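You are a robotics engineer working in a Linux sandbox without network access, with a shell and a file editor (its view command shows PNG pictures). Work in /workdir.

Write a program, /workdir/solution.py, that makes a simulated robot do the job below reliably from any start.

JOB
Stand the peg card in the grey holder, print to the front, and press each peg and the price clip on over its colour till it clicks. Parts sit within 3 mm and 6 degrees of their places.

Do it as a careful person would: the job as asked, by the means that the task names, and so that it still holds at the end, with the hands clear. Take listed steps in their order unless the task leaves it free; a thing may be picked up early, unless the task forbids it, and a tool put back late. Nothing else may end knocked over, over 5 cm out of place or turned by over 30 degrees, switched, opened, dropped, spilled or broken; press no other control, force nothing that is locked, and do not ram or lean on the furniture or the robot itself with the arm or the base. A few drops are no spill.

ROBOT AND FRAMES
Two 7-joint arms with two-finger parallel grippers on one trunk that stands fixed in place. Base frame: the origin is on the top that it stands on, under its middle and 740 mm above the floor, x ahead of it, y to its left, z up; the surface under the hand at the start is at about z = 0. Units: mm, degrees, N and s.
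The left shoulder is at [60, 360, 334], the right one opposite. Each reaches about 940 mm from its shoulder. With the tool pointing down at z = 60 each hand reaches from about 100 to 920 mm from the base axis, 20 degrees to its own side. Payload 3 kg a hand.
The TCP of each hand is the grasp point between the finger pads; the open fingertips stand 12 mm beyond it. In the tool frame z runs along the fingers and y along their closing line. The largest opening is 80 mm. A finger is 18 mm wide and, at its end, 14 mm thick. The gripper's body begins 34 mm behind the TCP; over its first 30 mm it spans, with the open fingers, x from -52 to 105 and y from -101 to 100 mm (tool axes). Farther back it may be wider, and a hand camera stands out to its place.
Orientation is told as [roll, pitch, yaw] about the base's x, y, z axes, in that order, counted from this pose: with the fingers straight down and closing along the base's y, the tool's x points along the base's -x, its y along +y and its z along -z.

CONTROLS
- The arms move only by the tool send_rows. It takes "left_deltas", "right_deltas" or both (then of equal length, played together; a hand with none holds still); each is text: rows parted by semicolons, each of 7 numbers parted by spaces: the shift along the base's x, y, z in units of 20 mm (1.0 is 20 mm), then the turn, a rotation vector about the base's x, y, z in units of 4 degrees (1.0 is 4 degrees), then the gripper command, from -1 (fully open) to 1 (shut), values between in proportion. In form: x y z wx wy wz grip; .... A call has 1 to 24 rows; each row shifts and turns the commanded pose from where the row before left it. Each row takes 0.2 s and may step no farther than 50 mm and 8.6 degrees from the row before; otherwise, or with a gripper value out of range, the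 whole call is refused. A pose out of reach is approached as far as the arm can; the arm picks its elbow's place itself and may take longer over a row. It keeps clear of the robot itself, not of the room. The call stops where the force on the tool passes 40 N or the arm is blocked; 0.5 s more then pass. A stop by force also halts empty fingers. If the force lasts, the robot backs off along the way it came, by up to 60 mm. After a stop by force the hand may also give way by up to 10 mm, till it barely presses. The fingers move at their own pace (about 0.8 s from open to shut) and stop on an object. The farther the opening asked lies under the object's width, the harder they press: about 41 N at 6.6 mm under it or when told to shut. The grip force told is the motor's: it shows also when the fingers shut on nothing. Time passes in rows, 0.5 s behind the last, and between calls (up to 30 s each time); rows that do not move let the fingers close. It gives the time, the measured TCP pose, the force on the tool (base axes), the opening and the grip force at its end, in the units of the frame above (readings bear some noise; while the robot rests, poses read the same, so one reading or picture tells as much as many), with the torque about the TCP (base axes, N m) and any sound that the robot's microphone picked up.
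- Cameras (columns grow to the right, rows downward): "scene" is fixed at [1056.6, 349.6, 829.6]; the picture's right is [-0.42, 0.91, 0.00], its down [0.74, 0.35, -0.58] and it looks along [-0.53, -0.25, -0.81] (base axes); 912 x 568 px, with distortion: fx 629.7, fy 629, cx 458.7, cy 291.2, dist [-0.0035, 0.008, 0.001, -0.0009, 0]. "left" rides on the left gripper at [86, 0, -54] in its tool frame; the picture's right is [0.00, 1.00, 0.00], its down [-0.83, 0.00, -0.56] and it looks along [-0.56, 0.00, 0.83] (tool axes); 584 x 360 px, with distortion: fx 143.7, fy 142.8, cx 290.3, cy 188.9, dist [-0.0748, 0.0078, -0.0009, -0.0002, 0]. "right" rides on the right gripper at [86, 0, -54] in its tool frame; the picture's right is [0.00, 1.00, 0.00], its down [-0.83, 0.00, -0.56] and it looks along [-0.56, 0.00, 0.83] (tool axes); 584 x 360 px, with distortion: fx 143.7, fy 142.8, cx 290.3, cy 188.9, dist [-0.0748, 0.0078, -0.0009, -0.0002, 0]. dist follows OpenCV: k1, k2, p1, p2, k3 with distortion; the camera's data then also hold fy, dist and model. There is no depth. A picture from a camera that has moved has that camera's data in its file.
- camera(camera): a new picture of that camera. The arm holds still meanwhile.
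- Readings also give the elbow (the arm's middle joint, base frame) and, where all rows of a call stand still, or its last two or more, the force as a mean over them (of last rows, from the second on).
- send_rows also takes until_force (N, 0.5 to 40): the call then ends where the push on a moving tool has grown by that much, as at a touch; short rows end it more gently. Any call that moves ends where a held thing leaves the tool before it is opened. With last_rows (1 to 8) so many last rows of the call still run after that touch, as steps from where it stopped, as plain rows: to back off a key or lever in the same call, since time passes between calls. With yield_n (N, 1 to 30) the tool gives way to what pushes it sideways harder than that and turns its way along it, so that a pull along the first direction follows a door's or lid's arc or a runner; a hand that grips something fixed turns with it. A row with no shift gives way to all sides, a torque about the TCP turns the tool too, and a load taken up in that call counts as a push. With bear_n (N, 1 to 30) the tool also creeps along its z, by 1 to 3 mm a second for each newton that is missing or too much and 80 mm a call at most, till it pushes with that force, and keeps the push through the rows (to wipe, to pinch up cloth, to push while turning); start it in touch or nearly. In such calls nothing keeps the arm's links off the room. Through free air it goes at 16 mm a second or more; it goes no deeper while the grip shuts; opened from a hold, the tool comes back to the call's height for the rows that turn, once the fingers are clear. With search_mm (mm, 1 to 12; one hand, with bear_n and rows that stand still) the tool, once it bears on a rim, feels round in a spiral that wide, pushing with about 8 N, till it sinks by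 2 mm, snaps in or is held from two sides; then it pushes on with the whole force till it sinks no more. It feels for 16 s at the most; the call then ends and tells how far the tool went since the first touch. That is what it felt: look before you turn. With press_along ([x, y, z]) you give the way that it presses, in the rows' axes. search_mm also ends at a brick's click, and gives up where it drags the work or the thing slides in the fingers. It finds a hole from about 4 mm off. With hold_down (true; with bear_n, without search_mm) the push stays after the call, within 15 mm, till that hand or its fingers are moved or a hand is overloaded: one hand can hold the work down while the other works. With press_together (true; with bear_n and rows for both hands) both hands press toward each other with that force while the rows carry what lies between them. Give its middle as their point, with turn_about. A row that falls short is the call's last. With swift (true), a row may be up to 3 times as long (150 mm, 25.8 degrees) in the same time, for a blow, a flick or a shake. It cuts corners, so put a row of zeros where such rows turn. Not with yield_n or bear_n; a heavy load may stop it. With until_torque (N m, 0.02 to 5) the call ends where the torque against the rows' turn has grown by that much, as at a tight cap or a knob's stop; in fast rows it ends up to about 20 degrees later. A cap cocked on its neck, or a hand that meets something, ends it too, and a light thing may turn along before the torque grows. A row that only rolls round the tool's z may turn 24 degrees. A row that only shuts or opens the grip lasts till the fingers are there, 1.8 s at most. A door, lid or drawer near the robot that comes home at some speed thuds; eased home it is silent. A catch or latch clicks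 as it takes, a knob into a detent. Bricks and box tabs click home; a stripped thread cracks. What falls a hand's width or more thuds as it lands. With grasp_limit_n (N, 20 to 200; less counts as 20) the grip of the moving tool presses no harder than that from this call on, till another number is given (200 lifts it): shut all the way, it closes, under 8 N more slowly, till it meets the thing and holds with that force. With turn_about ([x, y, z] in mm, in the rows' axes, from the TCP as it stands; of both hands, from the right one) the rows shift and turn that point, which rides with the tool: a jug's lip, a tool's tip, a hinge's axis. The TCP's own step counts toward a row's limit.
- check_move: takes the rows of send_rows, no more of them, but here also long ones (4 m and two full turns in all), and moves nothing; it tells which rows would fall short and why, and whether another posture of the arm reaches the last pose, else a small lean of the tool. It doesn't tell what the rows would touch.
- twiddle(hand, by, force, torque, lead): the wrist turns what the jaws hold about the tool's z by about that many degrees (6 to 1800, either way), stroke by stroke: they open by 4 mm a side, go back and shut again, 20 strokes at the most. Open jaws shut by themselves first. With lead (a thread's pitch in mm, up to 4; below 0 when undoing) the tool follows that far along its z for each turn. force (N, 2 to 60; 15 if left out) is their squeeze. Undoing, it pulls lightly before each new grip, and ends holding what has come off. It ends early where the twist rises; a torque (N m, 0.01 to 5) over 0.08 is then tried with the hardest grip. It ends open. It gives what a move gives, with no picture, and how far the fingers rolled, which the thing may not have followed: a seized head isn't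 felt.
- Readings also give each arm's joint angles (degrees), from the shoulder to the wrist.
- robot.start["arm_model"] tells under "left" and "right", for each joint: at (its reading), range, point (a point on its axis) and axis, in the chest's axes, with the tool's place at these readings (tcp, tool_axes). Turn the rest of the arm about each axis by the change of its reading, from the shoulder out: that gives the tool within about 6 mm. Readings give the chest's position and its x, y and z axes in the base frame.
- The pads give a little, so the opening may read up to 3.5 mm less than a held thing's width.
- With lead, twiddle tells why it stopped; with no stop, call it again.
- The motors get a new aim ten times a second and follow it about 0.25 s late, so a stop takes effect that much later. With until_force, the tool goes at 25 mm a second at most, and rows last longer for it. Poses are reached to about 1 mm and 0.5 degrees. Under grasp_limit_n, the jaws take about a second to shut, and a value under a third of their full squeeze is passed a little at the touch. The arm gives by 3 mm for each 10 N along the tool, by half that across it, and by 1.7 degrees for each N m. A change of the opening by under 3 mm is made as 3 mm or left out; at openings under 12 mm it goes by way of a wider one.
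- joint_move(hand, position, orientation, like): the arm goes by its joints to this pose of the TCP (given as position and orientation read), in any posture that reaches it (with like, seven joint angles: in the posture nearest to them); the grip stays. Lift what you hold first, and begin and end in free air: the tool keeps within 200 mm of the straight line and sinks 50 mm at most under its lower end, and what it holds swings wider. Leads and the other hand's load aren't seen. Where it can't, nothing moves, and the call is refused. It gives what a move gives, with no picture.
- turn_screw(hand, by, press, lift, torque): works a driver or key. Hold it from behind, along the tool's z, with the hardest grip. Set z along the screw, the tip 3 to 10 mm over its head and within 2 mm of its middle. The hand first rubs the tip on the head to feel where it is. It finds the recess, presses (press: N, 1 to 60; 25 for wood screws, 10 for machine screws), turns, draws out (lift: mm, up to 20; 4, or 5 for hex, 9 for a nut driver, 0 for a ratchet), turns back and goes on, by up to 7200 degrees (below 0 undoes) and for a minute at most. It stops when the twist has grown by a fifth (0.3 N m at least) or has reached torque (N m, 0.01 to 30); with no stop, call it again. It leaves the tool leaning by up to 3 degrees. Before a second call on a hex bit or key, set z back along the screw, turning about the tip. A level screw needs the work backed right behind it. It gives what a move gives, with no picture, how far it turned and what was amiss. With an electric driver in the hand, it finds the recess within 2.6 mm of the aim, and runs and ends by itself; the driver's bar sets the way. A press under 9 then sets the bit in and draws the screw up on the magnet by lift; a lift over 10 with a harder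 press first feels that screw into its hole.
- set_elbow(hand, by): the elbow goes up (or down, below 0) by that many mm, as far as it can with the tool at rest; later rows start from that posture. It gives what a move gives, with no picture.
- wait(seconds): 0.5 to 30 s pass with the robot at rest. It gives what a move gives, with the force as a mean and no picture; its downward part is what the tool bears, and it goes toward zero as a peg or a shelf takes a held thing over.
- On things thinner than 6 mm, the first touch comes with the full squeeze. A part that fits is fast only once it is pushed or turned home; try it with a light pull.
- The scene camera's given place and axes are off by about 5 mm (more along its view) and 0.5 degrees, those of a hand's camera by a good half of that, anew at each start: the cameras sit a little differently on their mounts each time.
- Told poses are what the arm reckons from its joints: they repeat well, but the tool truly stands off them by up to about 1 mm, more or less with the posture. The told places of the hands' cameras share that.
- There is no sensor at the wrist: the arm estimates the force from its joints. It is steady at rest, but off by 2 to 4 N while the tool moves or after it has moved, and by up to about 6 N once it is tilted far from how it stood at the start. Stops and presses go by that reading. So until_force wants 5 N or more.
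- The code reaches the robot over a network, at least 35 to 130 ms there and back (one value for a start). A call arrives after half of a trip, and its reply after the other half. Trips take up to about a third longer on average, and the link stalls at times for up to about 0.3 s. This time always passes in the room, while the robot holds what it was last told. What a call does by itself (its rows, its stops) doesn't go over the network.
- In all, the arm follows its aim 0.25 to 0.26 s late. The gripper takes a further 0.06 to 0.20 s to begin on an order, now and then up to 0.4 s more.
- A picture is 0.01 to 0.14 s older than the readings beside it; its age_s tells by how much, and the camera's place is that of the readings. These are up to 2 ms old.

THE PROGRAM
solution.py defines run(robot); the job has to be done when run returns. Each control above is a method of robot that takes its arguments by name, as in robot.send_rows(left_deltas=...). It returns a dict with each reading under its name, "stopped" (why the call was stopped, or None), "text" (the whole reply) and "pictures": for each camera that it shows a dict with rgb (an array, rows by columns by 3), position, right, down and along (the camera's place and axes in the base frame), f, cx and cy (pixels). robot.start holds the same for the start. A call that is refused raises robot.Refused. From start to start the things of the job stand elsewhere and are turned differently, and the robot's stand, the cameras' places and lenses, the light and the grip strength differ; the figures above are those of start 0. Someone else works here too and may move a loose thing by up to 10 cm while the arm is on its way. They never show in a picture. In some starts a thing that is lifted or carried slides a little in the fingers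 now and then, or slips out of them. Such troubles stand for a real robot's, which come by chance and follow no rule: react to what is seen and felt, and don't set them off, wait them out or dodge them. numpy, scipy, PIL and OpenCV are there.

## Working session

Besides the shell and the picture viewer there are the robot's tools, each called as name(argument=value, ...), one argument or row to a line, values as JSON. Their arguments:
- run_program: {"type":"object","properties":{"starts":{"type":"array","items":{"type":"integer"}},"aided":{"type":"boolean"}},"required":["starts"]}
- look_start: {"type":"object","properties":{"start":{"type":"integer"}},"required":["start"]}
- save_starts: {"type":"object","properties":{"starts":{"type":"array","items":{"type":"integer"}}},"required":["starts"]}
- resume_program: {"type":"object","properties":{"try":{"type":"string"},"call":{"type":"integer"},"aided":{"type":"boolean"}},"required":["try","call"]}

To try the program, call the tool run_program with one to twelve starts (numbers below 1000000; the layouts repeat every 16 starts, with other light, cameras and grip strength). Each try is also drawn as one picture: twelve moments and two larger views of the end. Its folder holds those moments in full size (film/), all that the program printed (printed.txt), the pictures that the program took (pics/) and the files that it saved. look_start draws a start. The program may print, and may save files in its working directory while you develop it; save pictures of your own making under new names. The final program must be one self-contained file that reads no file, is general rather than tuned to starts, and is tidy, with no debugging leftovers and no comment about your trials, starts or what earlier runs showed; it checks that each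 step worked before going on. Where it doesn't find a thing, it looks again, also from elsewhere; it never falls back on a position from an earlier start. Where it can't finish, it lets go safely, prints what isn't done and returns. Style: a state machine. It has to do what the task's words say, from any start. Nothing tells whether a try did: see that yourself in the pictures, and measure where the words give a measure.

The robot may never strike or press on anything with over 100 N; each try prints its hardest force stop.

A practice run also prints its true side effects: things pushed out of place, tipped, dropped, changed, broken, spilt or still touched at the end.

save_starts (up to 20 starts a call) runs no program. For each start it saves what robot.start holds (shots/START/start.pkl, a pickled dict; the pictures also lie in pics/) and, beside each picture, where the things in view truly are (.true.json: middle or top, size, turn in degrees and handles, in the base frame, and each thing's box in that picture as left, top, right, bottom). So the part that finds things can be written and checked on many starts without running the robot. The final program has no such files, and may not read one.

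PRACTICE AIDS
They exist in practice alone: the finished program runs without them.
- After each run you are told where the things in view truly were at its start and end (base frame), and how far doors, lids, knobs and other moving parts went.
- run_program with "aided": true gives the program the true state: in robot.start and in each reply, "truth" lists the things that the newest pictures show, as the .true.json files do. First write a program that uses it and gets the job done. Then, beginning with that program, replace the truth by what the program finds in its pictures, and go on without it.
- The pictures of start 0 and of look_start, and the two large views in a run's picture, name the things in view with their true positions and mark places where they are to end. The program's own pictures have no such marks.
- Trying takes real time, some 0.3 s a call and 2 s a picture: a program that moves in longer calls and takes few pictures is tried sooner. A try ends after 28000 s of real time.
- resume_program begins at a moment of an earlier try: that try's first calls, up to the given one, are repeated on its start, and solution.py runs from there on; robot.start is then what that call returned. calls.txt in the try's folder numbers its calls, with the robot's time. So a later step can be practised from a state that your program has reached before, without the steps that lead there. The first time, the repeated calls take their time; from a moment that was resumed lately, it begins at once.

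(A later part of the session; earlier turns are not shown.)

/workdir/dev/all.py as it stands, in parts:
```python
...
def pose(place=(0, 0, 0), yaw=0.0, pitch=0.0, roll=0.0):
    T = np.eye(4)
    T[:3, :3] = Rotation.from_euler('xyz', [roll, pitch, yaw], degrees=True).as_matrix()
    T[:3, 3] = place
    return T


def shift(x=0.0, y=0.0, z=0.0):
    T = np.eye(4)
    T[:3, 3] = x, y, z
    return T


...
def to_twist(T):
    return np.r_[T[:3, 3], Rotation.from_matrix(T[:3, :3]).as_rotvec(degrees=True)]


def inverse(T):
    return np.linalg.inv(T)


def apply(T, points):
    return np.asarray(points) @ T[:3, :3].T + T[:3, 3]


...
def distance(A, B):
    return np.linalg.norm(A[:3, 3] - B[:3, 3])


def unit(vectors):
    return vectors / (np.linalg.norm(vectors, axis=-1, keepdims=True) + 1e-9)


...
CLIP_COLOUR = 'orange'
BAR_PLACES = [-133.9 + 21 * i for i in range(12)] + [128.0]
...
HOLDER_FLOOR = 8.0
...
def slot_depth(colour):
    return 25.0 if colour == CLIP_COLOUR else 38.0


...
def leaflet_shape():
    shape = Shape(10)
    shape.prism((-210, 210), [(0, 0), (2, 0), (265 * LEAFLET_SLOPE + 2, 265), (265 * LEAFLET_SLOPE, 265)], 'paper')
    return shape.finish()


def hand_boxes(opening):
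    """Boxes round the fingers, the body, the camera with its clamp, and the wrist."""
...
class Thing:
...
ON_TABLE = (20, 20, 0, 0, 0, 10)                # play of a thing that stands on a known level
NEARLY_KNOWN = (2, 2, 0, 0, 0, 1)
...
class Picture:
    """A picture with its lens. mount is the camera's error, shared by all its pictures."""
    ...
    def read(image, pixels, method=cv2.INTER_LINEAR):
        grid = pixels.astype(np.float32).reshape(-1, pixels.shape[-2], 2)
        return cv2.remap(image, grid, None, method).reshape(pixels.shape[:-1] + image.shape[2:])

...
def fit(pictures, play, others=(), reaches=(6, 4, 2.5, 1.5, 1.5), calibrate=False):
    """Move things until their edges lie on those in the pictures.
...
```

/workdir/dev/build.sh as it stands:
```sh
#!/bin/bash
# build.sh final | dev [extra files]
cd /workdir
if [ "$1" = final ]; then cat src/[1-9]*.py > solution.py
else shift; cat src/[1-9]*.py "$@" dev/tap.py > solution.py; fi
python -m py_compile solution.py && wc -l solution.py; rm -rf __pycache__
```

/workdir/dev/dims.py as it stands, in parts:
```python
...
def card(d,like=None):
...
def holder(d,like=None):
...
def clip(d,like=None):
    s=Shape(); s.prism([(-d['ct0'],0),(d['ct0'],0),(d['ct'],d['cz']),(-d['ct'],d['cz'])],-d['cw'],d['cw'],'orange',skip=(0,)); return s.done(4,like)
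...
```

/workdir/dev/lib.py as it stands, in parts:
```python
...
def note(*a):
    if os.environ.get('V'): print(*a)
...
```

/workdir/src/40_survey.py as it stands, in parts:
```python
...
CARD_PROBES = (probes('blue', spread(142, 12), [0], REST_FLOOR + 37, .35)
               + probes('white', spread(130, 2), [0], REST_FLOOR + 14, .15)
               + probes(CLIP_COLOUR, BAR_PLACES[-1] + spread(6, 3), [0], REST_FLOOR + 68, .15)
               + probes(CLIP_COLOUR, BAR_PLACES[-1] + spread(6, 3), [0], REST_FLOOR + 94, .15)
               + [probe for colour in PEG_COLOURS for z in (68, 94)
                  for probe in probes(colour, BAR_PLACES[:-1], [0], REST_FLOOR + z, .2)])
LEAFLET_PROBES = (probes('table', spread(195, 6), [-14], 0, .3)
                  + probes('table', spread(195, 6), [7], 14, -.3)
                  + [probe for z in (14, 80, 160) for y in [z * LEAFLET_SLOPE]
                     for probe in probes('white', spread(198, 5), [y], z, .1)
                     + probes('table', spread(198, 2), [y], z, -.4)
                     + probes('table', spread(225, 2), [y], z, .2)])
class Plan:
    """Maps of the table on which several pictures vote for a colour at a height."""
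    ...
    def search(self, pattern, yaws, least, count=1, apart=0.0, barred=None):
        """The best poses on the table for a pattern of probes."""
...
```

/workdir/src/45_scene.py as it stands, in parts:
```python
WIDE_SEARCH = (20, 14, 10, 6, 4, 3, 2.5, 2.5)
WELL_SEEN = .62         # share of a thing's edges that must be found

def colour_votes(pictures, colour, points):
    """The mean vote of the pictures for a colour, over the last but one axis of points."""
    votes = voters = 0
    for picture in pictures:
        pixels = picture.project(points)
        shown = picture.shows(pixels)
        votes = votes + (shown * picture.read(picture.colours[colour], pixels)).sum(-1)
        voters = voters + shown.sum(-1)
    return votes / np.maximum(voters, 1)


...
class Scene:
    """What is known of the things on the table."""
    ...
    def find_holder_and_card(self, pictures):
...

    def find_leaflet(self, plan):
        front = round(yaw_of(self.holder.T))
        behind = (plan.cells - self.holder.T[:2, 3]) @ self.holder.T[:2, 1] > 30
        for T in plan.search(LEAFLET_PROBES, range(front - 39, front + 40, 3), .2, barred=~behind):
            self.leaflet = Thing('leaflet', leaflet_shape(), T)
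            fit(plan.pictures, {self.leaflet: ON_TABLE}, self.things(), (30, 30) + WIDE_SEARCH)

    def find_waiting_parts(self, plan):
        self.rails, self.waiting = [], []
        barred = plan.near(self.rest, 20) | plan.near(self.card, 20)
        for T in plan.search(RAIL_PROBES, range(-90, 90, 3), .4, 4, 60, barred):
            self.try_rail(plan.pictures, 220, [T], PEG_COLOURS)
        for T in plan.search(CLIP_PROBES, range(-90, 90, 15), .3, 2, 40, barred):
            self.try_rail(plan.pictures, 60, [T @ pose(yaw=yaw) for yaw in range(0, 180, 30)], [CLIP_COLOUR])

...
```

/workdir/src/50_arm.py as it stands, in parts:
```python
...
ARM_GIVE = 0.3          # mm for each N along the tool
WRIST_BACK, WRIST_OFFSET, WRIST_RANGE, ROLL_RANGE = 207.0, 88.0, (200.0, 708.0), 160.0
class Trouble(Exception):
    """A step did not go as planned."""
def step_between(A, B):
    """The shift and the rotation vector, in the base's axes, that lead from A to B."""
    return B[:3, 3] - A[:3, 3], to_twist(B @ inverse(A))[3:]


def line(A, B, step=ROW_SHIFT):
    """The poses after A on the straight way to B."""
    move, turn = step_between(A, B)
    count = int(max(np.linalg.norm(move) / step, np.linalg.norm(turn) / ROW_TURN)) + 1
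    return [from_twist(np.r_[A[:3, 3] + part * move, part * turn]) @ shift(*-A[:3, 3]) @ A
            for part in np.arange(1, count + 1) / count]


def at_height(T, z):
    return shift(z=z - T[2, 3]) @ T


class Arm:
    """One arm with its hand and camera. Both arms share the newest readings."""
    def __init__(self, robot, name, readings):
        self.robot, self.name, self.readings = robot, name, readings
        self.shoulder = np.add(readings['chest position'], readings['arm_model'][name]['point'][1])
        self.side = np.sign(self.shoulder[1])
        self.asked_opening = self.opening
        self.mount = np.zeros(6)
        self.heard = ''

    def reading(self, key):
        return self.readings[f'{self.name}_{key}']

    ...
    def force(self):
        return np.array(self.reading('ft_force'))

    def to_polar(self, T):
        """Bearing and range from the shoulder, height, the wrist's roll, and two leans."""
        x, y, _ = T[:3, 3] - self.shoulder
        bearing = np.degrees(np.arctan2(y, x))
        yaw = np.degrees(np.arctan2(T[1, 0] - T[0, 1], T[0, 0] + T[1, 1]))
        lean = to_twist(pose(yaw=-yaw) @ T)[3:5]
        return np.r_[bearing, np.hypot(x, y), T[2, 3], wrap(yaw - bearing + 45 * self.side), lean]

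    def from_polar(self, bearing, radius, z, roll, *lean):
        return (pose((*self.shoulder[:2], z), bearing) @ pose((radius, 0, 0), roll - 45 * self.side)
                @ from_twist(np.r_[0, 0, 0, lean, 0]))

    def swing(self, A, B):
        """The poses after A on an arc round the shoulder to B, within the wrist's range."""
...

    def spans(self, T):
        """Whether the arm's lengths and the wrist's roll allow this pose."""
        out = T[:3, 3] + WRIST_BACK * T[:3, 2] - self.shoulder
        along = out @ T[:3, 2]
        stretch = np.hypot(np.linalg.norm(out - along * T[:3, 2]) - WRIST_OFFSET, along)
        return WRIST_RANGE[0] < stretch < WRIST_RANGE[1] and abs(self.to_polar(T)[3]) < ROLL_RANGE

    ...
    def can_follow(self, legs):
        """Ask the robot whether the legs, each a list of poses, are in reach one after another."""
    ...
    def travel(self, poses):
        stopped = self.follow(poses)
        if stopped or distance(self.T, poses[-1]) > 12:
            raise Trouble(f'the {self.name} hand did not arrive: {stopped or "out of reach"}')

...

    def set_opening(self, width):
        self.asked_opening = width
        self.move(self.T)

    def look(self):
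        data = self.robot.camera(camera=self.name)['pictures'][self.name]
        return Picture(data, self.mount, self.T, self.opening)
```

```bash
cd /workdir && python - <<'E'
p='src/45_scene.py'; s=open(p).read()
a=s.index("        for T in plan.search(LEAFLET_PROBES"); b=s.index("    def find_waiting_parts")
s=s[:a]+'''        seen = {}
        for T in plan.search(LEAFLET_PROBES, range(front - 39, front + 40, 3), .1, 3, 40, ~behind):
            guess = Thing('leaflet', leaflet_shape(), T)
            seen.update(fit(plan.pictures, {guess: ON_TABLE}, self.things(self.leaflet), (30, 30) + WIDE_SEARCH))
        self.leaflet = max(seen, key=seen.get, default=self.leaflet)

'''+s[b:]
s=s.replace('''    def find_leaflet(self, plan):''','''    def place_standing_card(self, pictures):
        """Gives the share of the card that is seen standing in the holder."""
        seen = fit(pictures, {self.holder: NEARLY_KNOWN, self.card: (2, 1, 1, 1, .3, .5)},
                   self.things(), WIDE_SEARCH[2:], calibrate=len(pictures) > 2)
        for bar, part in self.mounted.items():
            part.T = self.seat(bar)
        return seen[self.card]

    def find_leaflet(self, plan):''')
open(p,'w').write(s)
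E
cat > src/60_planner.py <<'E'
# ---------------------------------------------------------------- planning the moves

TRAVEL_GAP, WORK_GAP = 14.0, 1.5    # kept from all things in free travel, and close to the work
SHOULDER_ROOM = 300.0               # a raised hand stays this far from the other arm's shoulder
HOVER = 32.0


def raised(T, height):
    return shift(z=height) @ T


def clearance(poses, boxes, things):
    """The least gap, up to 30 mm, from the boxes at these poses to the things and the table."""
    cloud = np.vstack([np.empty((0, 3))] + [apply(thing.T, thing.shape.cloud) for thing in things])
    corners = np.array([corner for box in boxes for corner in itertools.product(*box)])
    least = 30.0
    for T in poses:
        placed = apply(T, corners)
        low, high = placed.min(0), placed.max(0)
        near = cloud[cloud[:, 2] > low[2] - least]
        near = apply(inverse(T), near[((near > low - least) & (near < high + least)).all(1)])[:, None]
        gaps = np.linalg.norm(near - np.clip(near, boxes[..., 0], boxes[..., 1]), axis=2)
        least = min(low[2], gaps.min(initial=least))
    return least


@dataclass
class Grasp:
    """A way to hold a thing: T is the hand's pose in the thing's frame."""
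    thing: Thing
    T: np.ndarray
    width: float
    opening: float
    cost: float = 0.0

    @property
    def hand(self):
        return self.thing.T @ self.T


def card_grasps(card):
    return [Grasp(card, pose((0, 0, 88), turn, lean), 3.0, 36.0, abs(lean))
            for turn in (0, 180) for lean in (0, 8)]


def head_grasps(part):
    """Grasps from above: by the broad sides, or else by the very top of the other two."""
    half_length, half_width, top = part.shape.bounds[:, 1]
    grasps = []
    for turn, lean in itertools.product((0, 180), (0, 10, -10, 18, -18, 25, -25, 32)):
        cost = abs(lean) + 4 * (lean < 0)
        grasps += [Grasp(part, pose((0, 0, top - 8), turn, lean), 2 * half_width, 2 * half_width + 16, cost),
                   Grasp(part, pose((0, 0, top - 1), turn + 90, lean), 2 * half_length, 2 * half_length + 12,
                         cost + 70)]
    return grasps


class Planner:
    """Finds and follows ways for the hands that keep clear of the things in the scene."""

    def __init__(self, scene):
        self.scene = scene

    def gap(self, poses, opening, held=None, ignore=()):
        things = self.scene.things(held and held.thing, *ignore)
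        poses = poses[:1] + [T for A, B in zip(poses, poses[1:]) for T in line(A, B, 9)]
        least = clearance(poses, hand_boxes(opening), things)
        if held:
            carried = [T @ inverse(held.T) for T in poses]
            least = min(least, clearance(carried, held.thing.shape.bounds[None], things))
        return least

    def gates(self, arm, T, z, opening):
        """Poses at height z that the hand can rise to from T in a straight line."""
        away = (T[:3, 3] - arm.shoulder * (1, -1, 1)) * (1, 1, 0)
        missing = SHOULDER_ROOM - np.linalg.norm(away)
        gates = [at_height(T, z)]
        if missing > 0:
            ways = [apply(pose(yaw=turn), unit(away)) * missing * (1 + abs(turn) / 140)
                    for turn in np.array([-35, 0, -70, 35, 70]) * arm.side]
            gates = [shift(*way) @ gates[0] for way in ways] + gates
        least = min(5.0, self.gap([T], opening, arm.held)) - .5
        return [gate for gate in gates if arm.spans(gate) and self.gap([T, gate], opening, arm.held) > least]

    def routes(self, arm, goal, opening):
        """Ways to the goal, the lowest first: up, round the shoulder, and down."""
        start = arm.T
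        for z in max(start[2, 3], goal[2, 3]) + np.array([0, 25, 50, 80, 120, 170, 230]):
            for up, down in itertools.product(self.gates(arm, start, z, opening)[:2],
                                              self.gates(arm, goal, z, opening)[:2]):
                arc = arm.swing(up, down)
                if all(map(arm.spans, arc)) and self.gap([up] + arc, opening, arm.held) > TRAVEL_GAP:
                    yield line(start, up, 36), arc, line(down, goal, 30)

    def way(self, arm, goal, opening=None, beyond=()):
        """The poses of a route that the robot says it can follow, and go on from; or None."""
        for legs in itertools.islice(self.routes(arm, goal, opening or arm.opening), 2):
            if arm.can_follow([*legs, *([T] for T in beyond)]):
                return [T for leg in legs for T in leg + leg[-1:] * (len(leg) > 1)]
        return None

    def go(self, arm, goals):
        """Travel to the first of the goals that can be reached, and give it."""
        for goal in filter(arm.spans, goals):
            poses = self.way(arm, goal)
            if poses:
                arm.travel(poses)
                return goal
        raise Trouble(f'the {arm.name} hand has no free way')

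    def view(self, arm, T):
        """Take a picture from this pose, or from one near it that is in reach."""
        bearing, radius, z, roll, *lean = arm.to_polar(T)
        roll = np.clip(roll, 10 - ROLL_RANGE, ROLL_RANGE - 10)
        self.go(arm, [arm.from_polar(bearing + aside * arm.side, np.clip(radius, 300, 740), z + up, roll, *lean)
                      for up in (0, 50) for aside in (0, 10, -10)])
        return arm.look()


E
cat > src/70_job.py <<'E'
# ---------------------------------------------------------------- the job

SURVEY_VIEWS = ((280, 150, 0), (400, 190, 90), (620, 150, 90), (730, 130, 180))     # ahead, to the front, yaw
SURVEY_HEIGHT = 310.0
PLACE_ERROR, TURN_ERROR = 2.5, 5.0
HARDEST_PRESS = 33.0
MOST_TROUBLES = 5       # in a row, with no step done between them


def misplacement(T, place):
    """How far a pose is off its place, as a share of what is accepted."""
    twist = to_twist(inverse(place) @ T)
    return max(np.linalg.norm(twist[:3]) / PLACE_ERROR, np.linalg.norm(twist[3:]) / TURN_ERROR)


class Job:
    """The state machine. Each state does one step, checks it, and gives the next state."""

    def __init__(self, robot):
        readings = dict(robot.start)
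        self.robot = robot
        self.arms = [Arm(robot, name, readings) for name in ('left', 'right')]
        self.arm = self.front_arm = None
        self.scene = Scene()
        self.planner = Planner(self.scene)
        self.card_stands = False
        self.clicked = set()
        self.bar = None
        self.troubles = 0

    def run(self):
        state = self.begin
        while state:
            note('STATE', state.__name__, self.bar)
            try:
                state = state()
            except (Trouble, self.robot.Refused) as trouble:
                print(f'{state.__name__}: {trouble}')
                note('TROUBLE', trouble)
                self.troubles += 1
                state = self.recover if self.troubles <= MOST_TROUBLES else None

    # ------------------------------------------------------------ states

    def begin(self):
        """The arm on the side that the print faces does most of the work."""
        hands = {arm.name: (arm.T, arm.opening) for arm in self.arms}
        pictures = [Picture(data, np.zeros(6), *hands.get(name, ()))
                    for name, data in self.robot.start['pictures'].items()]
        cards = Plan(pictures).search(CARD_PROBES, range(0, 360, 4), -1)
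        self.arm = self.front_arm = min(self.arms, key=lambda arm: arm.side * cards[0][1, 1])
        for arm in self.arms:
            if arm.T[2, 3] < SURVEY_HEIGHT:
                arm.move(at_height(arm.T, SURVEY_HEIGHT))
        return self.survey

    def survey(self):
        scene, side = self.scene, self.front_arm.side
        self.make_room(self.arm)
        pictures = [self.planner.view(self.arm, pose((x + 15 * self.troubles, side * y, SURVEY_HEIGHT), -side * yaw))
                    for x, y, yaw in SURVEY_VIEWS]
        if self.card_stands:
            scene.place_standing_card(pictures)
        else:
            scene.find_holder_and_card(pictures)
        plan = Plan(pictures)
        scene.find_leaflet(plan)
        scene.find_waiting_parts(plan)
        fit(pictures, dict.fromkeys([scene.holder, scene.card, *scene.rails, *scene.waiting], NEARLY_KNOWN),
            scene.things(), (2, 2), calibrate=True)
        note('survey', self.arm.mount, [(p.name, p.T[:2, 3].round(1).tolist()) for p in scene.things()])
        return self.take_part if self.card_stands else self.take_card

    def take_card(self):
        scene = self.scene
        grasp = self.approach(card_grasps(scene.card), HOVER + 20)
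        if grasp is None:
            return self.survey
        rest = scene.rest.T
        seen = fit([self.arm.look()], {scene.rest: ON_TABLE}, scene.things())
        note('rest', seen.values(), to_twist(inverse(rest) @ scene.rest.T))
        if seen[scene.rest] < WELL_SEEN or distance(rest, scene.rest.T) > 3:
            raise Trouble('the card is not where it was')
        self.grip(grasp, 30)
        return self.stand_card

    def stand_card(self):
        arm, scene = self.arm, self.scene
        seat = raised(scene.holder.T, HOLDER_FLOOR) @ arm.held.T
        self.planner.go(arm, [raised(seat, 45)])
        arm.look()
        self.robot.camera(camera='scene')
        arm.settle(raised(seat, 32))
        arm.move(raised(seat, -2), 4, until_force=7)
        note('card stop', arm.T[2, 3] - seat[2, 3])
        if arm.T[2, 3] > seat[2, 3] + 4:
            raise Trouble('the card does not go into the holder')
        self.release(HOVER + 20)
        return self.check_card

    def check_card(self):
        scene = self.scene
        place = scene.card.T = raised(scene.holder.T, HOLDER_FLOOR)
        seen = scene.place_standing_card(self.front_views())
        place = raised(scene.holder.T, HOLDER_FLOOR)
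        note('card', seen, to_twist(inverse(place) @ scene.card.T))
        if seen < WELL_SEEN or misplacement(scene.card.T, place) > 1:
            raise Trouble('the card does not stand in the holder')
        self.card_stands, self.troubles = True, 0
        return self.take_part

    def take_part(self):
        scene = self.scene
        bare = [bar for bar in range(len(BAR_PLACES)) if bar not in scene.mounted]
        if not bare:
            return self.inspect
        self.bar = bare[0]
        parts = [part for part in scene.waiting if part.colour == scene.bar_colours[self.bar]]
        if not parts:
            raise Trouble(f'no {scene.bar_colours[self.bar]} part is in sight')
        grasp = self.approach([grasp for part in parts for grasp in head_grasps(part)], HOVER)
        if grasp is None:
            return self.survey
        part, before = grasp.thing, grasp.thing.T
        seen = fit([self.arm.look()], {part: (4, 4, 0, 0, 0, 1)}, scene.things())
        note('hover', part.name, seen.values(), to_twist(inverse(before) @ part.T), to_twist(grasp.T))
        if seen[part] < WELL_SEEN or distance(before, part.T) > 4:
            raise Trouble(f'the {part.name} is not where it was')
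        self.grip(grasp, HOVER)
        return self.put_on

    def put_on(self):
        arm, scene, held = self.arm, self.scene, self.arm.held
        part = held.thing
        above = slot_depth(part.colour) + 13
        seats = [scene.seat(self.bar) @ pose(yaw=turn) for turn in ((0,) if part.colour == CLIP_COLOUR else (0, 180))]
        seats.sort(key=lambda seat: 30 * self.shortfall(seat, held) + arm.roll_to(seat @ held.T))
        goal = self.planner.go(arm, [raised(seat @ held.T, above + 12) for seat in seats])
        seat = raised(goal, -above - 12) @ inverse(held.T)
        part.T = before = arm.T @ inverse(held.T)
        along = abs(held.T[0, 1]) > .5
        seen = fit([arm.look()], {part: (0, 2, 2, 3, 0, 0) if along else (2, .5, 2, 0, 3, 0)}, scene.things())
        note('inhand', seen.values(), to_twist(inverse(before @ held.T) @ part.T @ held.T))
        if seen[part] < .5:
            raise Trouble(f'the {part.name} is not seen in the hand')
        home = seat @ held.T
        short = self.shortfall(seat, held)
        arm.settle(raised(home, above))
        arm.move(raised(home, max(short, 18)), 5, until_force=7)
        if arm.T[2, 3] > home[2, 3] + above - 18:
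            raise Trouble(f'the {part.name} does not slide on')
        if not short and self.press(home):
            self.clicked.add(self.bar)
        self.release(HOVER)
        scene.waiting.remove(part)
        scene.mounted[self.bar] = part
        if self.bar not in self.clicked:
            return self.press_on_top
        self.troubles = 0
        return self.take_part

    def press_on_top(self):
        arm, part = self.arm, self.scene.mounted[self.bar]
        seat, top = self.scene.seat(self.bar), part.shape.bounds[2, 1]
        homes = sorted((seat @ pose((0, 0, top + 12), turn) for turn in (0, 180)), key=arm.roll_to)
        home = raised(self.planner.go(arm, [raised(home, HOVER) for home in homes]), -HOVER)
        arm.set_opening(0)
        arm.settle(raised(home, HOVER - 10))
        clicked = self.press(home)
        arm.move(raised(home, HOVER))
        part.T = seat
        if clicked:
            self.clicked.add(self.bar)
            self.troubles = 0
        return self.take_part

    def inspect(self):
        scene = self.scene
        pictures = self.front_views()
        scene.place_standing_card(pictures)
        seen = fit(pictures, dict.fromkeys(scene.mounted.values(), (3, .5, 3, .5, 3, .5)), scene.things(), (4, 3, 2, 2))
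        for bar, part in scene.mounted.items():
            note('final', bar, bar in self.clicked, round(seen[part], 2), to_twist(inverse(scene.seat(bar) @ shift(z=34)) @ part.T @ shift(z=34)))
        return None

    def recover(self):
        arm = self.arm
        self.robot.camera(camera='scene')
        if arm.held and abs(arm.opening - arm.held.width) < 2:
            arm.move(raised(arm.T, 40), 15)
            return self.stand_card if arm.held.thing is self.scene.card else self.put_on
        arm.held = None
        arm.set_opening(36)
        arm.move(raised(arm.T, 40), 15)
        return self.survey

    # ------------------------------------------------------------ steps that several states share

    def make_room(self, arm, target=None):
        """Park the other arm: ahead of its shoulder, or turned away from a target at its foot."""
        other, = (each for each in self.arms if each is not arm)
        bearing = 0
        if other is self.front_arm:
            bearing = other.side * max(other.side * other.to_polar(other.T)[0], 60)
            if target is not None and other.to_polar(target)[1] < SHOULDER_ROOM + 30:
                bearing = np.clip(other.to_polar(target)[0] + 180 * other.side, -150, 150)
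        park = other.from_polar(bearing, 400, 470, 45 * other.side, 0, 0)
        if distance(other.T, park) > 50:
            if other.T[2, 3] < 400:
                self.planner.go(other, [other.from_polar(0, 400, 470, 45 * other.side, 0, 0)])
            other.travel(other.swing(other.T, park))

    def approach(self, grasps, hover):
        """Bring a hand over the best grasp and give that; give None if the other hand takes over."""
        options = [(grasp.cost + arm.roll_to(grasp.hand) / 60 + 25 * (arm is not self.arm)
                    + 10 * (arm is not self.front_arm), arm, grasp)
                   for arm in self.arms for grasp in grasps if arm.spans(grasp.hand)]
        for _, arm, grasp in sorted(options, key=lambda option: option[0]):
            above = raised(grasp.hand, hover)
            if (self.planner.gap([above, grasp.hand], grasp.opening, ignore=[grasp.thing]) < WORK_GAP + 1
                    or not self.can_deliver(arm, grasp)):
                continue
            self.make_room(arm, grasp.hand)
            poses = self.planner.way(arm, above, max(grasp.opening, arm.opening), [grasp.hand])
            if poses and arm is not self.arm:
                self.arm = arm
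                return None
            if poses:
                arm.asked_opening = grasp.opening
                arm.travel(poses)
                return grasp
        raise Trouble(f'the {grasps[0].thing.name} is out of reach')

    def can_deliver(self, arm, grasp):
        if grasp.thing is self.scene.card:
            return arm.spans(self.scene.holder.T @ grasp.T)
        turns = (0,) if grasp.thing.colour == CLIP_COLOUR else (0, 180)
        seats = [self.scene.seat(self.bar) @ pose(yaw=turn) for turn in turns]
        return any(arm.spans(seat @ grasp.T) and self.shortfall(seat, grasp) < 20 for seat in seats)

    def shortfall(self, seat, grasp):
        """How far short of its seat a part must be let go, for the hand to keep clear."""
        for height in (0, 16, 18):
            if self.planner.gap([raised(seat @ grasp.T, height or -4)], grasp.opening, ignore=[grasp.thing]) > WORK_GAP:
                return height
        return 100

    def grip(self, grasp, lift):
        arm, name = self.arm, grasp.thing.name
        arm.settle(at_height(grasp.hand, arm.T[2, 3] - 8))
        if arm.move(grasp.hand, 6, until_force=9):
            raise Trouble(f'the fingers met something over the {name}')
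        arm.settle(grasp.hand)
        arm.set_opening(0)
        if not grasp.width - 2 < arm.opening < grasp.width + 2:
            raise Trouble(f'the fingers missed the {name}')
        error = (inverse(grasp.hand) @ arm.T)[:3, 3]
        grasp.T = grasp.T @ shift(error[0], 0, error[2])
        arm.held = grasp
        stopped = arm.move(raised(grasp.hand, lift), 10)
        if stopped or abs(arm.opening - grasp.width) > 2:
            raise Trouble(f'the {name} did not come up: {stopped}')

    def press(self, home):
        """Push down, a little more each time, till the part clicks. Gives whether it did."""
        arm = self.arm
        unloaded = arm.force[2]
        arm.move(raised(home, -2), 4, until_force=25)
        for _ in range(10):
            if 'snap' in arm.heard or arm.force[2] - unloaded > HARDEST_PRESS or arm.T[2, 3] < home[2, 3] - 3:
                break
            arm.move(raised(arm.T, -2))
        clicked = 'snap' in arm.heard
        note('press', clicked, arm.T[2, 3] - home[2, 3], arm.force[2] - unloaded)
        arm.move(raised(arm.T, ARM_GIVE * max(arm.force[2] - unloaded, 0)))
        return clicked

    def release(self, rise):
        arm, held = self.arm, self.arm.held
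        held.thing.T, arm.held = arm.T @ inverse(held.T), None
        arm.set_opening(held.opening)
        arm.move(raised(arm.T, rise), 16)

    def front_views(self):
        return [self.planner.view(self.arm, self.scene.holder.T @ pose((x, -60, 200), 90)) for x in (-75, 75)]


def run(robot):
    Job(robot).run()
E
python - <<'E'
p='src/50_arm.py'; s=open(p).read()
s=s.replace("        self.heard = ''\n\n    def reading","        self.heard = ''\n        self.held = None\n\n    def reading")
s=s.replace('''    def set_opening(self, width):''','''    def settle(self, goal):
        """Make a short move in free air, and correct it till the hand is truly there."""
        for _ in range(3):
            move, turn = step_between(self.T, goal)
            if np.linalg.norm(move) < .5 and np.linalg.norm(turn) < .4:
                return
            if self.move(goal, 8):
                raise Trouble(f'the {self.name} hand was stopped')

    def set_opening(self, width):''')
s=s.replace('''    def spans(self, T):''','''    def roll_to(self, T):
        return abs(self.to_polar(T)[3] - self.to_polar(self.T)[3])

    def spans(self, T):''')
open(p,'w').write(s)
E
dev/build.sh dev
```

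```text
1233 solution.py
```

run_program(
  starts=[3,11],
  aided=true,
)

```text
start 3: the program ran to its end; ended at 86 s after 82 calls; force stops 0; side effects: peg card is still touched; picture: runs/009_start3/film.png
truly, at the start (base frame, mm): peg card middle [466.0, -2.0, 65.0], turned 10.0 degrees; red peg middle [481.0, -215.0, 46.0], turned -9.0 degrees; yellow peg middle [303.0, -187.0, 46.0], turned -9.0 degrees; green peg middle [774.0, -192.0, 46.0], turned 5.0 degrees; blue peg middle [702.0, -199.0, 46.0], turned 5.0 degrees; red peg middle [810.0, -189.0, 46.0], turned 5.0 degrees; yellow peg middle [410.0, -204.0, 46.0], turned -9.0 degrees; green peg middle [338.0, -192.0, 46.0], turned -9.0 degrees; blue peg middle [666.0, -202.0, 46.0], turned 5.0 degrees; red peg middle [738.0, -196.0, 46.0], turned 5.0 degrees; yellow peg middle [374.0, -198.0, 46.0], turned -9.0 degrees; green peg middle [846.0, -186.0, 46.0], turned 5.0 degrees; blue peg middle [445.0, -209.0, 46.0], turned -9.0 degrees; price clip middle [812.0, -3.0, 38.0], turned 32.0 degrees; card rest middle [466.0, -2.0, 14.0], turned 10.0 degrees; leaflet middle [517.0, 276.0, 133.0], turned 20.0 degrees
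truly, at the end (base frame, mm): peg card middle [553.0, -99.0, 74.0], turned 0.0 degrees; red peg middle [481.0, -215.0, 46.0], turned -9.0 degrees; yellow peg middle [303.0, -187.0, 46.0], turned -9.0 degrees; green peg middle [774.0, -192.0, 46.0], turned 5.0 degrees; blue peg middle [702.0, -199.0, 46.0], turned 5.0 degrees; red peg middle [810.0, -189.0, 46.0], turned 5.0 degrees; yellow peg middle [410.0, -204.0, 46.0], turned -9.0 degrees; green peg middle [338.0, -192.0, 46.0], turned -9.0 degrees; blue peg middle [666.0, -202.0, 46.0], turned 5.0 degrees; red peg middle [738.0, -196.0, 46.0], turned 5.0 degrees; yellow peg middle [374.0, -198.0, 46.0], turned -9.0 degrees; green peg middle [846.0, -186.0, 46.0], turned 5.0 degrees; blue peg middle [445.0, -209.0, 46.0], turned -9.0 degrees; price clip middle [812.0, -3.0, 38.0], turned 32.0 degrees; card rest middle [466.0, -2.0, 14.0], turned 10.0 degrees; peg rail middle [392.0, -201.0, 15.0], turned -9.0 degrees
stand_card: the card does not go into the holder
stand_card: the card does not go into the holder
stand_card: the card does not go into the holder
stand_card: the card does not go into the holder
stand_card: the card does not go into the holder
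stand_card: the card does not go into the holder

start 11: the program ran to its end; ended at 428 s after 384 calls; force stops 0; side effects: none; picture: runs/009_start11/film.png
truly, at the start (base frame, mm): peg card middle [531.0, 67.0, 65.0], turned -18.0 degrees; red peg middle [429.0, -166.0, 46.0], turned -17.0 degrees; yellow peg middle [257.0, -114.0, 46.0], turned -17.0 degrees; green peg middle [709.0, -179.0, 46.0], turned -9.0 degrees; blue peg middle [638.0, -168.0, 46.0], turned -9.0 degrees; red peg middle [744.0, -184.0, 46.0], turned -9.0 degrees; yellow peg middle [360.0, -145.0, 46.0], turned -17.0 degrees; green peg middle [291.0, -125.0, 46.0], turned -17.0 degrees; blue peg middle [602.0, -163.0, 46.0], turned -9.0 degrees; red peg middle [673.0, -174.0, 46.0], turned -9.0 degrees; yellow peg middle [326.0, -135.0, 46.0], turned -17.0 degrees; green peg middle [780.0, -190.0, 46.0], turned -9.0 degrees; blue peg middle [395.0, -156.0, 46.0], turned -17.0 degrees; price clip middle [741.0, -49.0, 38.0], turned 18.0 degrees; peg rail middle [343.0, -140.0, 15.0], turned -17.0 degrees; leaflet middle [615.0, 289.0, 133.0], turned -2.0 degrees
truly, at the end (base frame, mm): peg card middle [500.0, -50.0, 63.0], turned 0.0 degrees; red peg middle [368.0, -50.0, 110.0], turned 0.0 degrees; yellow peg middle [389.0, -50.0, 110.0], turned 0.0 degrees; green peg middle [493.0, -50.0, 110.0], turned 0.0 degrees; blue peg middle [515.0, -50.0, 110.0], turned 0.0 degrees; red peg middle [535.0, -50.0, 109.0], turned 0.0 degrees; yellow peg middle [471.0, -50.0, 110.0], turned 0.0 degrees; green peg middle [409.0, -50.0, 110.0], turned 0.0 degrees; blue peg middle [431.0, -50.0, 110.0], turned 0.0 degrees; red peg middle [450.0, -50.0, 110.0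], turned 0.0 degrees; yellow peg middle [555.0, -50.0, 110.0], turned 0.0 degrees; green peg middle [577.0, -50.0, 110.0], turned 0.0 degrees; blue peg middle [597.0, -50.0, 110.0], turned 0.0 degrees; price clip middle [628.0, -50.0, 117.0], turned 0.0 degrees; peg rail middle [691.0, -176.0, 15.0], turned -9.0 degrees; clip rail middle [742.0, -49.0, 15.0], turned 18.0 degrees
```

```bash
cd /workdir && sed -n 14,52p runs/009_start3/notes.txt | cut -c1-210; echo; grep -v '^  #' runs/009_start11/notes.txt | grep -v '^STATE\|^survey' | sed 's/dict_values(\[np.float64(\(....\)[0-9]*)\])/\1/' | cut -c1-150
```

```text
  #12 t18 r [620.1, -150.3, 310.5] [-0.3, -0.1, 89.9] F [-0.7, 1.9, -0.9] w 80.0 0.1   
  #13 camera right
  #14 check every row is in reach
  #15 t22 r [730.2, -129.8, 310.1] [0.1, -0.3, -179.9] F [-0.7, -1.2, -0.2] w 80.0 0.1   
  #16 camera right
survey [ 0.39 -2.45  1.24  0.34 -0.35  0.22] [('holder', [550.5, -99.4]), ('card', [466.8, -1.3]), ('card rest', [467.0, -1.4]), ('leaflet', [548.2, 188.5]), ('rail', [391.8, -200.4]), ('rail', [756.2, -193.8])
STATE take_card None
  #17 check every row is in reach
  #18 t33 r [465.9, -1.3, 149.7] [0.0, 0.4, -170.1] F [0.4, 0.6, -0.3] w 35.5 0.0   
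  #19 camera right
rest dict_values([np.float64(0.9866666666666667)]) [ 0.24 -0.05 -0.   -0.    0.   -0.04]
  #20 t34 r [467.2, -0.8, 142.0] [-0.2, 0.0, -170.1] F [3.3, 0.1, -0.8] w 35.5 0.0   
  #21 t35 r [466.6, -1.9, 141.5] [0.2, -0.2, -170.1] F [2.9, 0.2, -0.9] w 35.5 0.0   
  #22 t36 r [466.9, -1.2, 141.4] [-0.2, 0.0, -169.6] F [2.5, -0.7, -0.7] w 35.5 0.1   
  #23 t38 r [467.2, -0.7, 98.3] [-0.2, -0.1, -170.0] F [-0.5, -0.4, 1.3] w 35.5 0.0 {'until_force': 9}  
  #24 t39 r [466.5, -1.9, 98.4] [0.5, 0.1, -170.0] F [-0.1, -0.4, 0.4] w 35.5 0.0   
  #25 t40 r [467.1, -0.9, 98.2] [-0.2, -0.1, -170.0] F [1.6, -0.3, 1.2] w 35.5 0.0   
  #26 t40 r [466.8, -1.8, 97.2] [-0.2, -0.1, -170.0] F [1.5, 0.3, 1.4] w 35.5 0.1   
  #27 t42 r [466.8, -1.8, 97.2] [-0.2, -0.1, -170.1] F [1.5, 0.5, 1.5] w 2.7 26.8   
  #28 t43 r [466.9, -1.7, 127.7] [0.3, 0.1, -170.1] F [1.9, 0.3, -2.9] w 2.9 27.1   
STATE stand_card None
  #29 check every row is in reach
  #30 t45 r [550.7, -99.5, 139.9] [-0.1, 0.3, -179.9] F [0.0, 0.7, -0.8] w 2.9 26.7   
  #31 camera right
  #32 camera scene
  #33 t46 r [549.8, -98.9, 126.9] [-0.2, -0.2, -179.8] F [1.1, 0.0, 0.6] w 2.9 26.5   
  #34 t47 r [550.9, -99.0, 128.0] [0.3, -0.3, 179.7] F [1.5, -0.4, -0.8] w 2.9 27.0   
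  #35 t48 r [550.8, -99.3, 126.7] [-0.1, 0.3, -179.8] F [1.0, -1.6, -0.4] w 2.9 27.1   
  #36 t50 r [550.6, -99.6, 112.1] [0.0, 0.3, -179.9] F [0.6, -0.6, -1.7] w 2.9 27.1 {'until_force': 7}  stopped in row 6 (right hand): the force on the tool changed by as much as was asked; the commanded pose n
card stop 16.899999840132722
TROUBLE the card does not go into the holder
STATE recover None
  #37 camera scene
  #38 t52 r [550.2, -99.7, 152.5] [-0.1, 0.3, -179.8] F [1.2, 0.3, -2.9] w 2.9 27.1   
STATE stand_card None
  #39 check every row is in reach
  #40 t53 r [550.8, -99.8, 139.8] [-0.2, -0.2, 179.7] F [1.3, -0.3, -0.1] w 2.9 26.9   
  #41 camera right
  #42 camera scene

rest dict_values([np.float64(1.0)]) [ 0.93 -0.17  0.   -0.    0.    0.01]
card stop 0.19999999643589206
card 0.9695945945945946 [0.57 0.45 0.7  0.21 0.01 0.04]
hover red peg dict_values([np.float64(1.0)]) [ 0.54  0.06  0.    0.   -0.   -0.13] [  0.    0.   59.5   0.    0.  180. ]
inhand dict_values([np.float64(1.0)]) [-1.08 -0.25  1.6  -0.    0.14  0.  ]
press True -0.21913585250223377 19.7
hover yellow peg dict_values([np.float64(1.0)]) [ 0.13 -0.12  0.    0.   -0.   -0.08] [  0.    0.   59.5   0.    0.  180. ]
inhand dict_values([np.float64(1.0)]) [ 1.86  0.27 -0.19  0.    3.06  0.  ]
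press True 0.4843256901738755 23.3
hover green peg dict_values([np.float64(1.0)]) [ 0.63 -0.03  0.   -0.   -0.   -0.02] [  0.    0.   59.5   0.    0.  180. ]
inhand dict_values([np.float64(1.0)]) [-2.17 -0.34  1.25 -0.   -1.01 -0.  ]
press True -0.21190483394894954 23.099999999999998
hover blue peg dict_values([np.float64(1.0)]) [ 0.13  0.32  0.    0.   -0.   -0.03] [  0.    0.   59.5   0.    0.  180. ]
inhand dict_values([np.float64(1.0)]) [ 1.07  0.29 -0.39 -0.    1.86  0.  ]
press True 0.19178490825996164 24.5
hover red peg dict_values([np.float64(1.0)]) [-1.    0.07  0.    0.   -0.   -0.18] [  0.    0.   59.5   0.    0.  180. ]
inhand dict_values([np.float64(1.0)]) [-2.65 -0.16  1.39 -0.   -0.21  0.  ]
press True -0.3046149529004367 17.0
hover yellow peg dict_values([np.float64(1.0)]) [ 0.33  0.67  0.    0.    0.   -0.04] [ 0.   0.  66.5  0.   0.  90. ]
inhand dict_values([np.float64(1.0)]) [-0.8   0.    1.37 -0.    0.02 -0.  ]
press True -0.0008280058899572396 34.1
hover green peg dict_values([np.float64(1.0)]) [-0.42 -0.33  0.    0.   -0.    0.13] [  0.    0.   59.5   0.    0.  180. ]
inhand dict_values([np.float64(1.0)]) [-1.69 -0.26  1.58 -0.    0.1   0.  ]
press True -0.19734727123852736 18.2
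hover blue peg dict_values([np.float64(1.0)]) [-0.2  -0.02  0.    0.   -0.    0.09] [  0.    0.   59.5   0.    0.  180. ]
inhand dict_values([np.float64(1.0)]) [-0.45 -0.21  1.15 -0.    2.29  0.  ]
press True 0.20632629354145138 23.2
hover red peg 0.95 [-0.12 -0.05  0.    0.   -0.   -0.15] [  0.    0.   59.5   0.    0.  180. ]
inhand dict_values([np.float64(1.0)]) [-1.59 -0.16  2.91  0.    0.56  0.  ]
press True -2.0900871847238705 6.699999999999999
hover yellow peg dict_values([np.float64(1.0)]) [ 2.11  0.84  0.   -0.    0.   -0.2 ] [ 0.   0.  66.5  0.   0.  90. ]
inhand dict_values([np.float64(1.0)]) [-0.14  0.    0.5  -0.    0.83 -0.  ]
press True 0.713752402125408 24.0
hover green peg 0.96 [ 0.16  0.45  0.   -0.    0.    0.06] [ 0.   0.  59.5  0.   0.   0. ]
inhand dict_values([np.float64(1.0)]) [-1.19  0.66  0.72 -0.    0.58 -0.  ]
press True -0.08270678292799971 21.4
hover blue peg dict_values([np.float64(1.0)]) [ 0.14  0.66 -0.    0.    0.   -0.1 ] [ 0.   0.  66.5  0.   0.  90. ]
inhand dict_values([np.float64(1.0)]) [-0.48  0.   -1.48 -0.   -0.06 -0.  ]
press True 0.32104260613306224 23.7
hover price clip 0.91 [-0.23 -0.53  0.   -0.    0.   -0.88] [  0.    0.   43.6   0.    0.  180. ]
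inhand dict_values([np.float64(1.0)]) [-2.03  0.48 -0.54 -0.   -1.68 -0.  ]
press True 2.2262240178356194 12.5
final 0 True 0.93 [ 1.34 -0.1   1.15 -0.1   0.07  0.05]
final 1 True 0.9 [ 1.14 -0.36  1.52  0.12  0.11  0.01]
final 2 True 0.94 [ 0.62  0.64  0.41 -0.21 -0.06 -0.07]
final 3 True 0.93 [0.82 0.   0.7  0.18 0.62 0.09]
final 4 True 0.9 [ 0.07 -0.51  1.1   0.41 -2.74 -0.1 ]
final 5 True 0.93 [-0.27 -0.21  0.69  0.21 -6.72  0.04]
final 6 True 0.91 [ 0.86  0.43  0.1  -0.27 -0.32  0.04]
final 7 True 0.89 [ 1.54  0.08  0.79 -0.3  -0.25 -0.06]
final 8 True 0.9 [-0.    0.23 -0.27 -0.01 -1.14  0.01]
final 9 True 0.82 [-0.54 -0.04  0.3  -0.22 -5.84  0.06]
final 10 True 0.8 [-0.3   0.06  0.49 -0.07 -0.81  0.04]
final 11 True 0.93 [-0.6  -0.01  0.08 -0.33 -5.59 -0.01]
final 12 True 0.82 [-0.1   0.43  2.64 -0.24  0.63  0.12]
```

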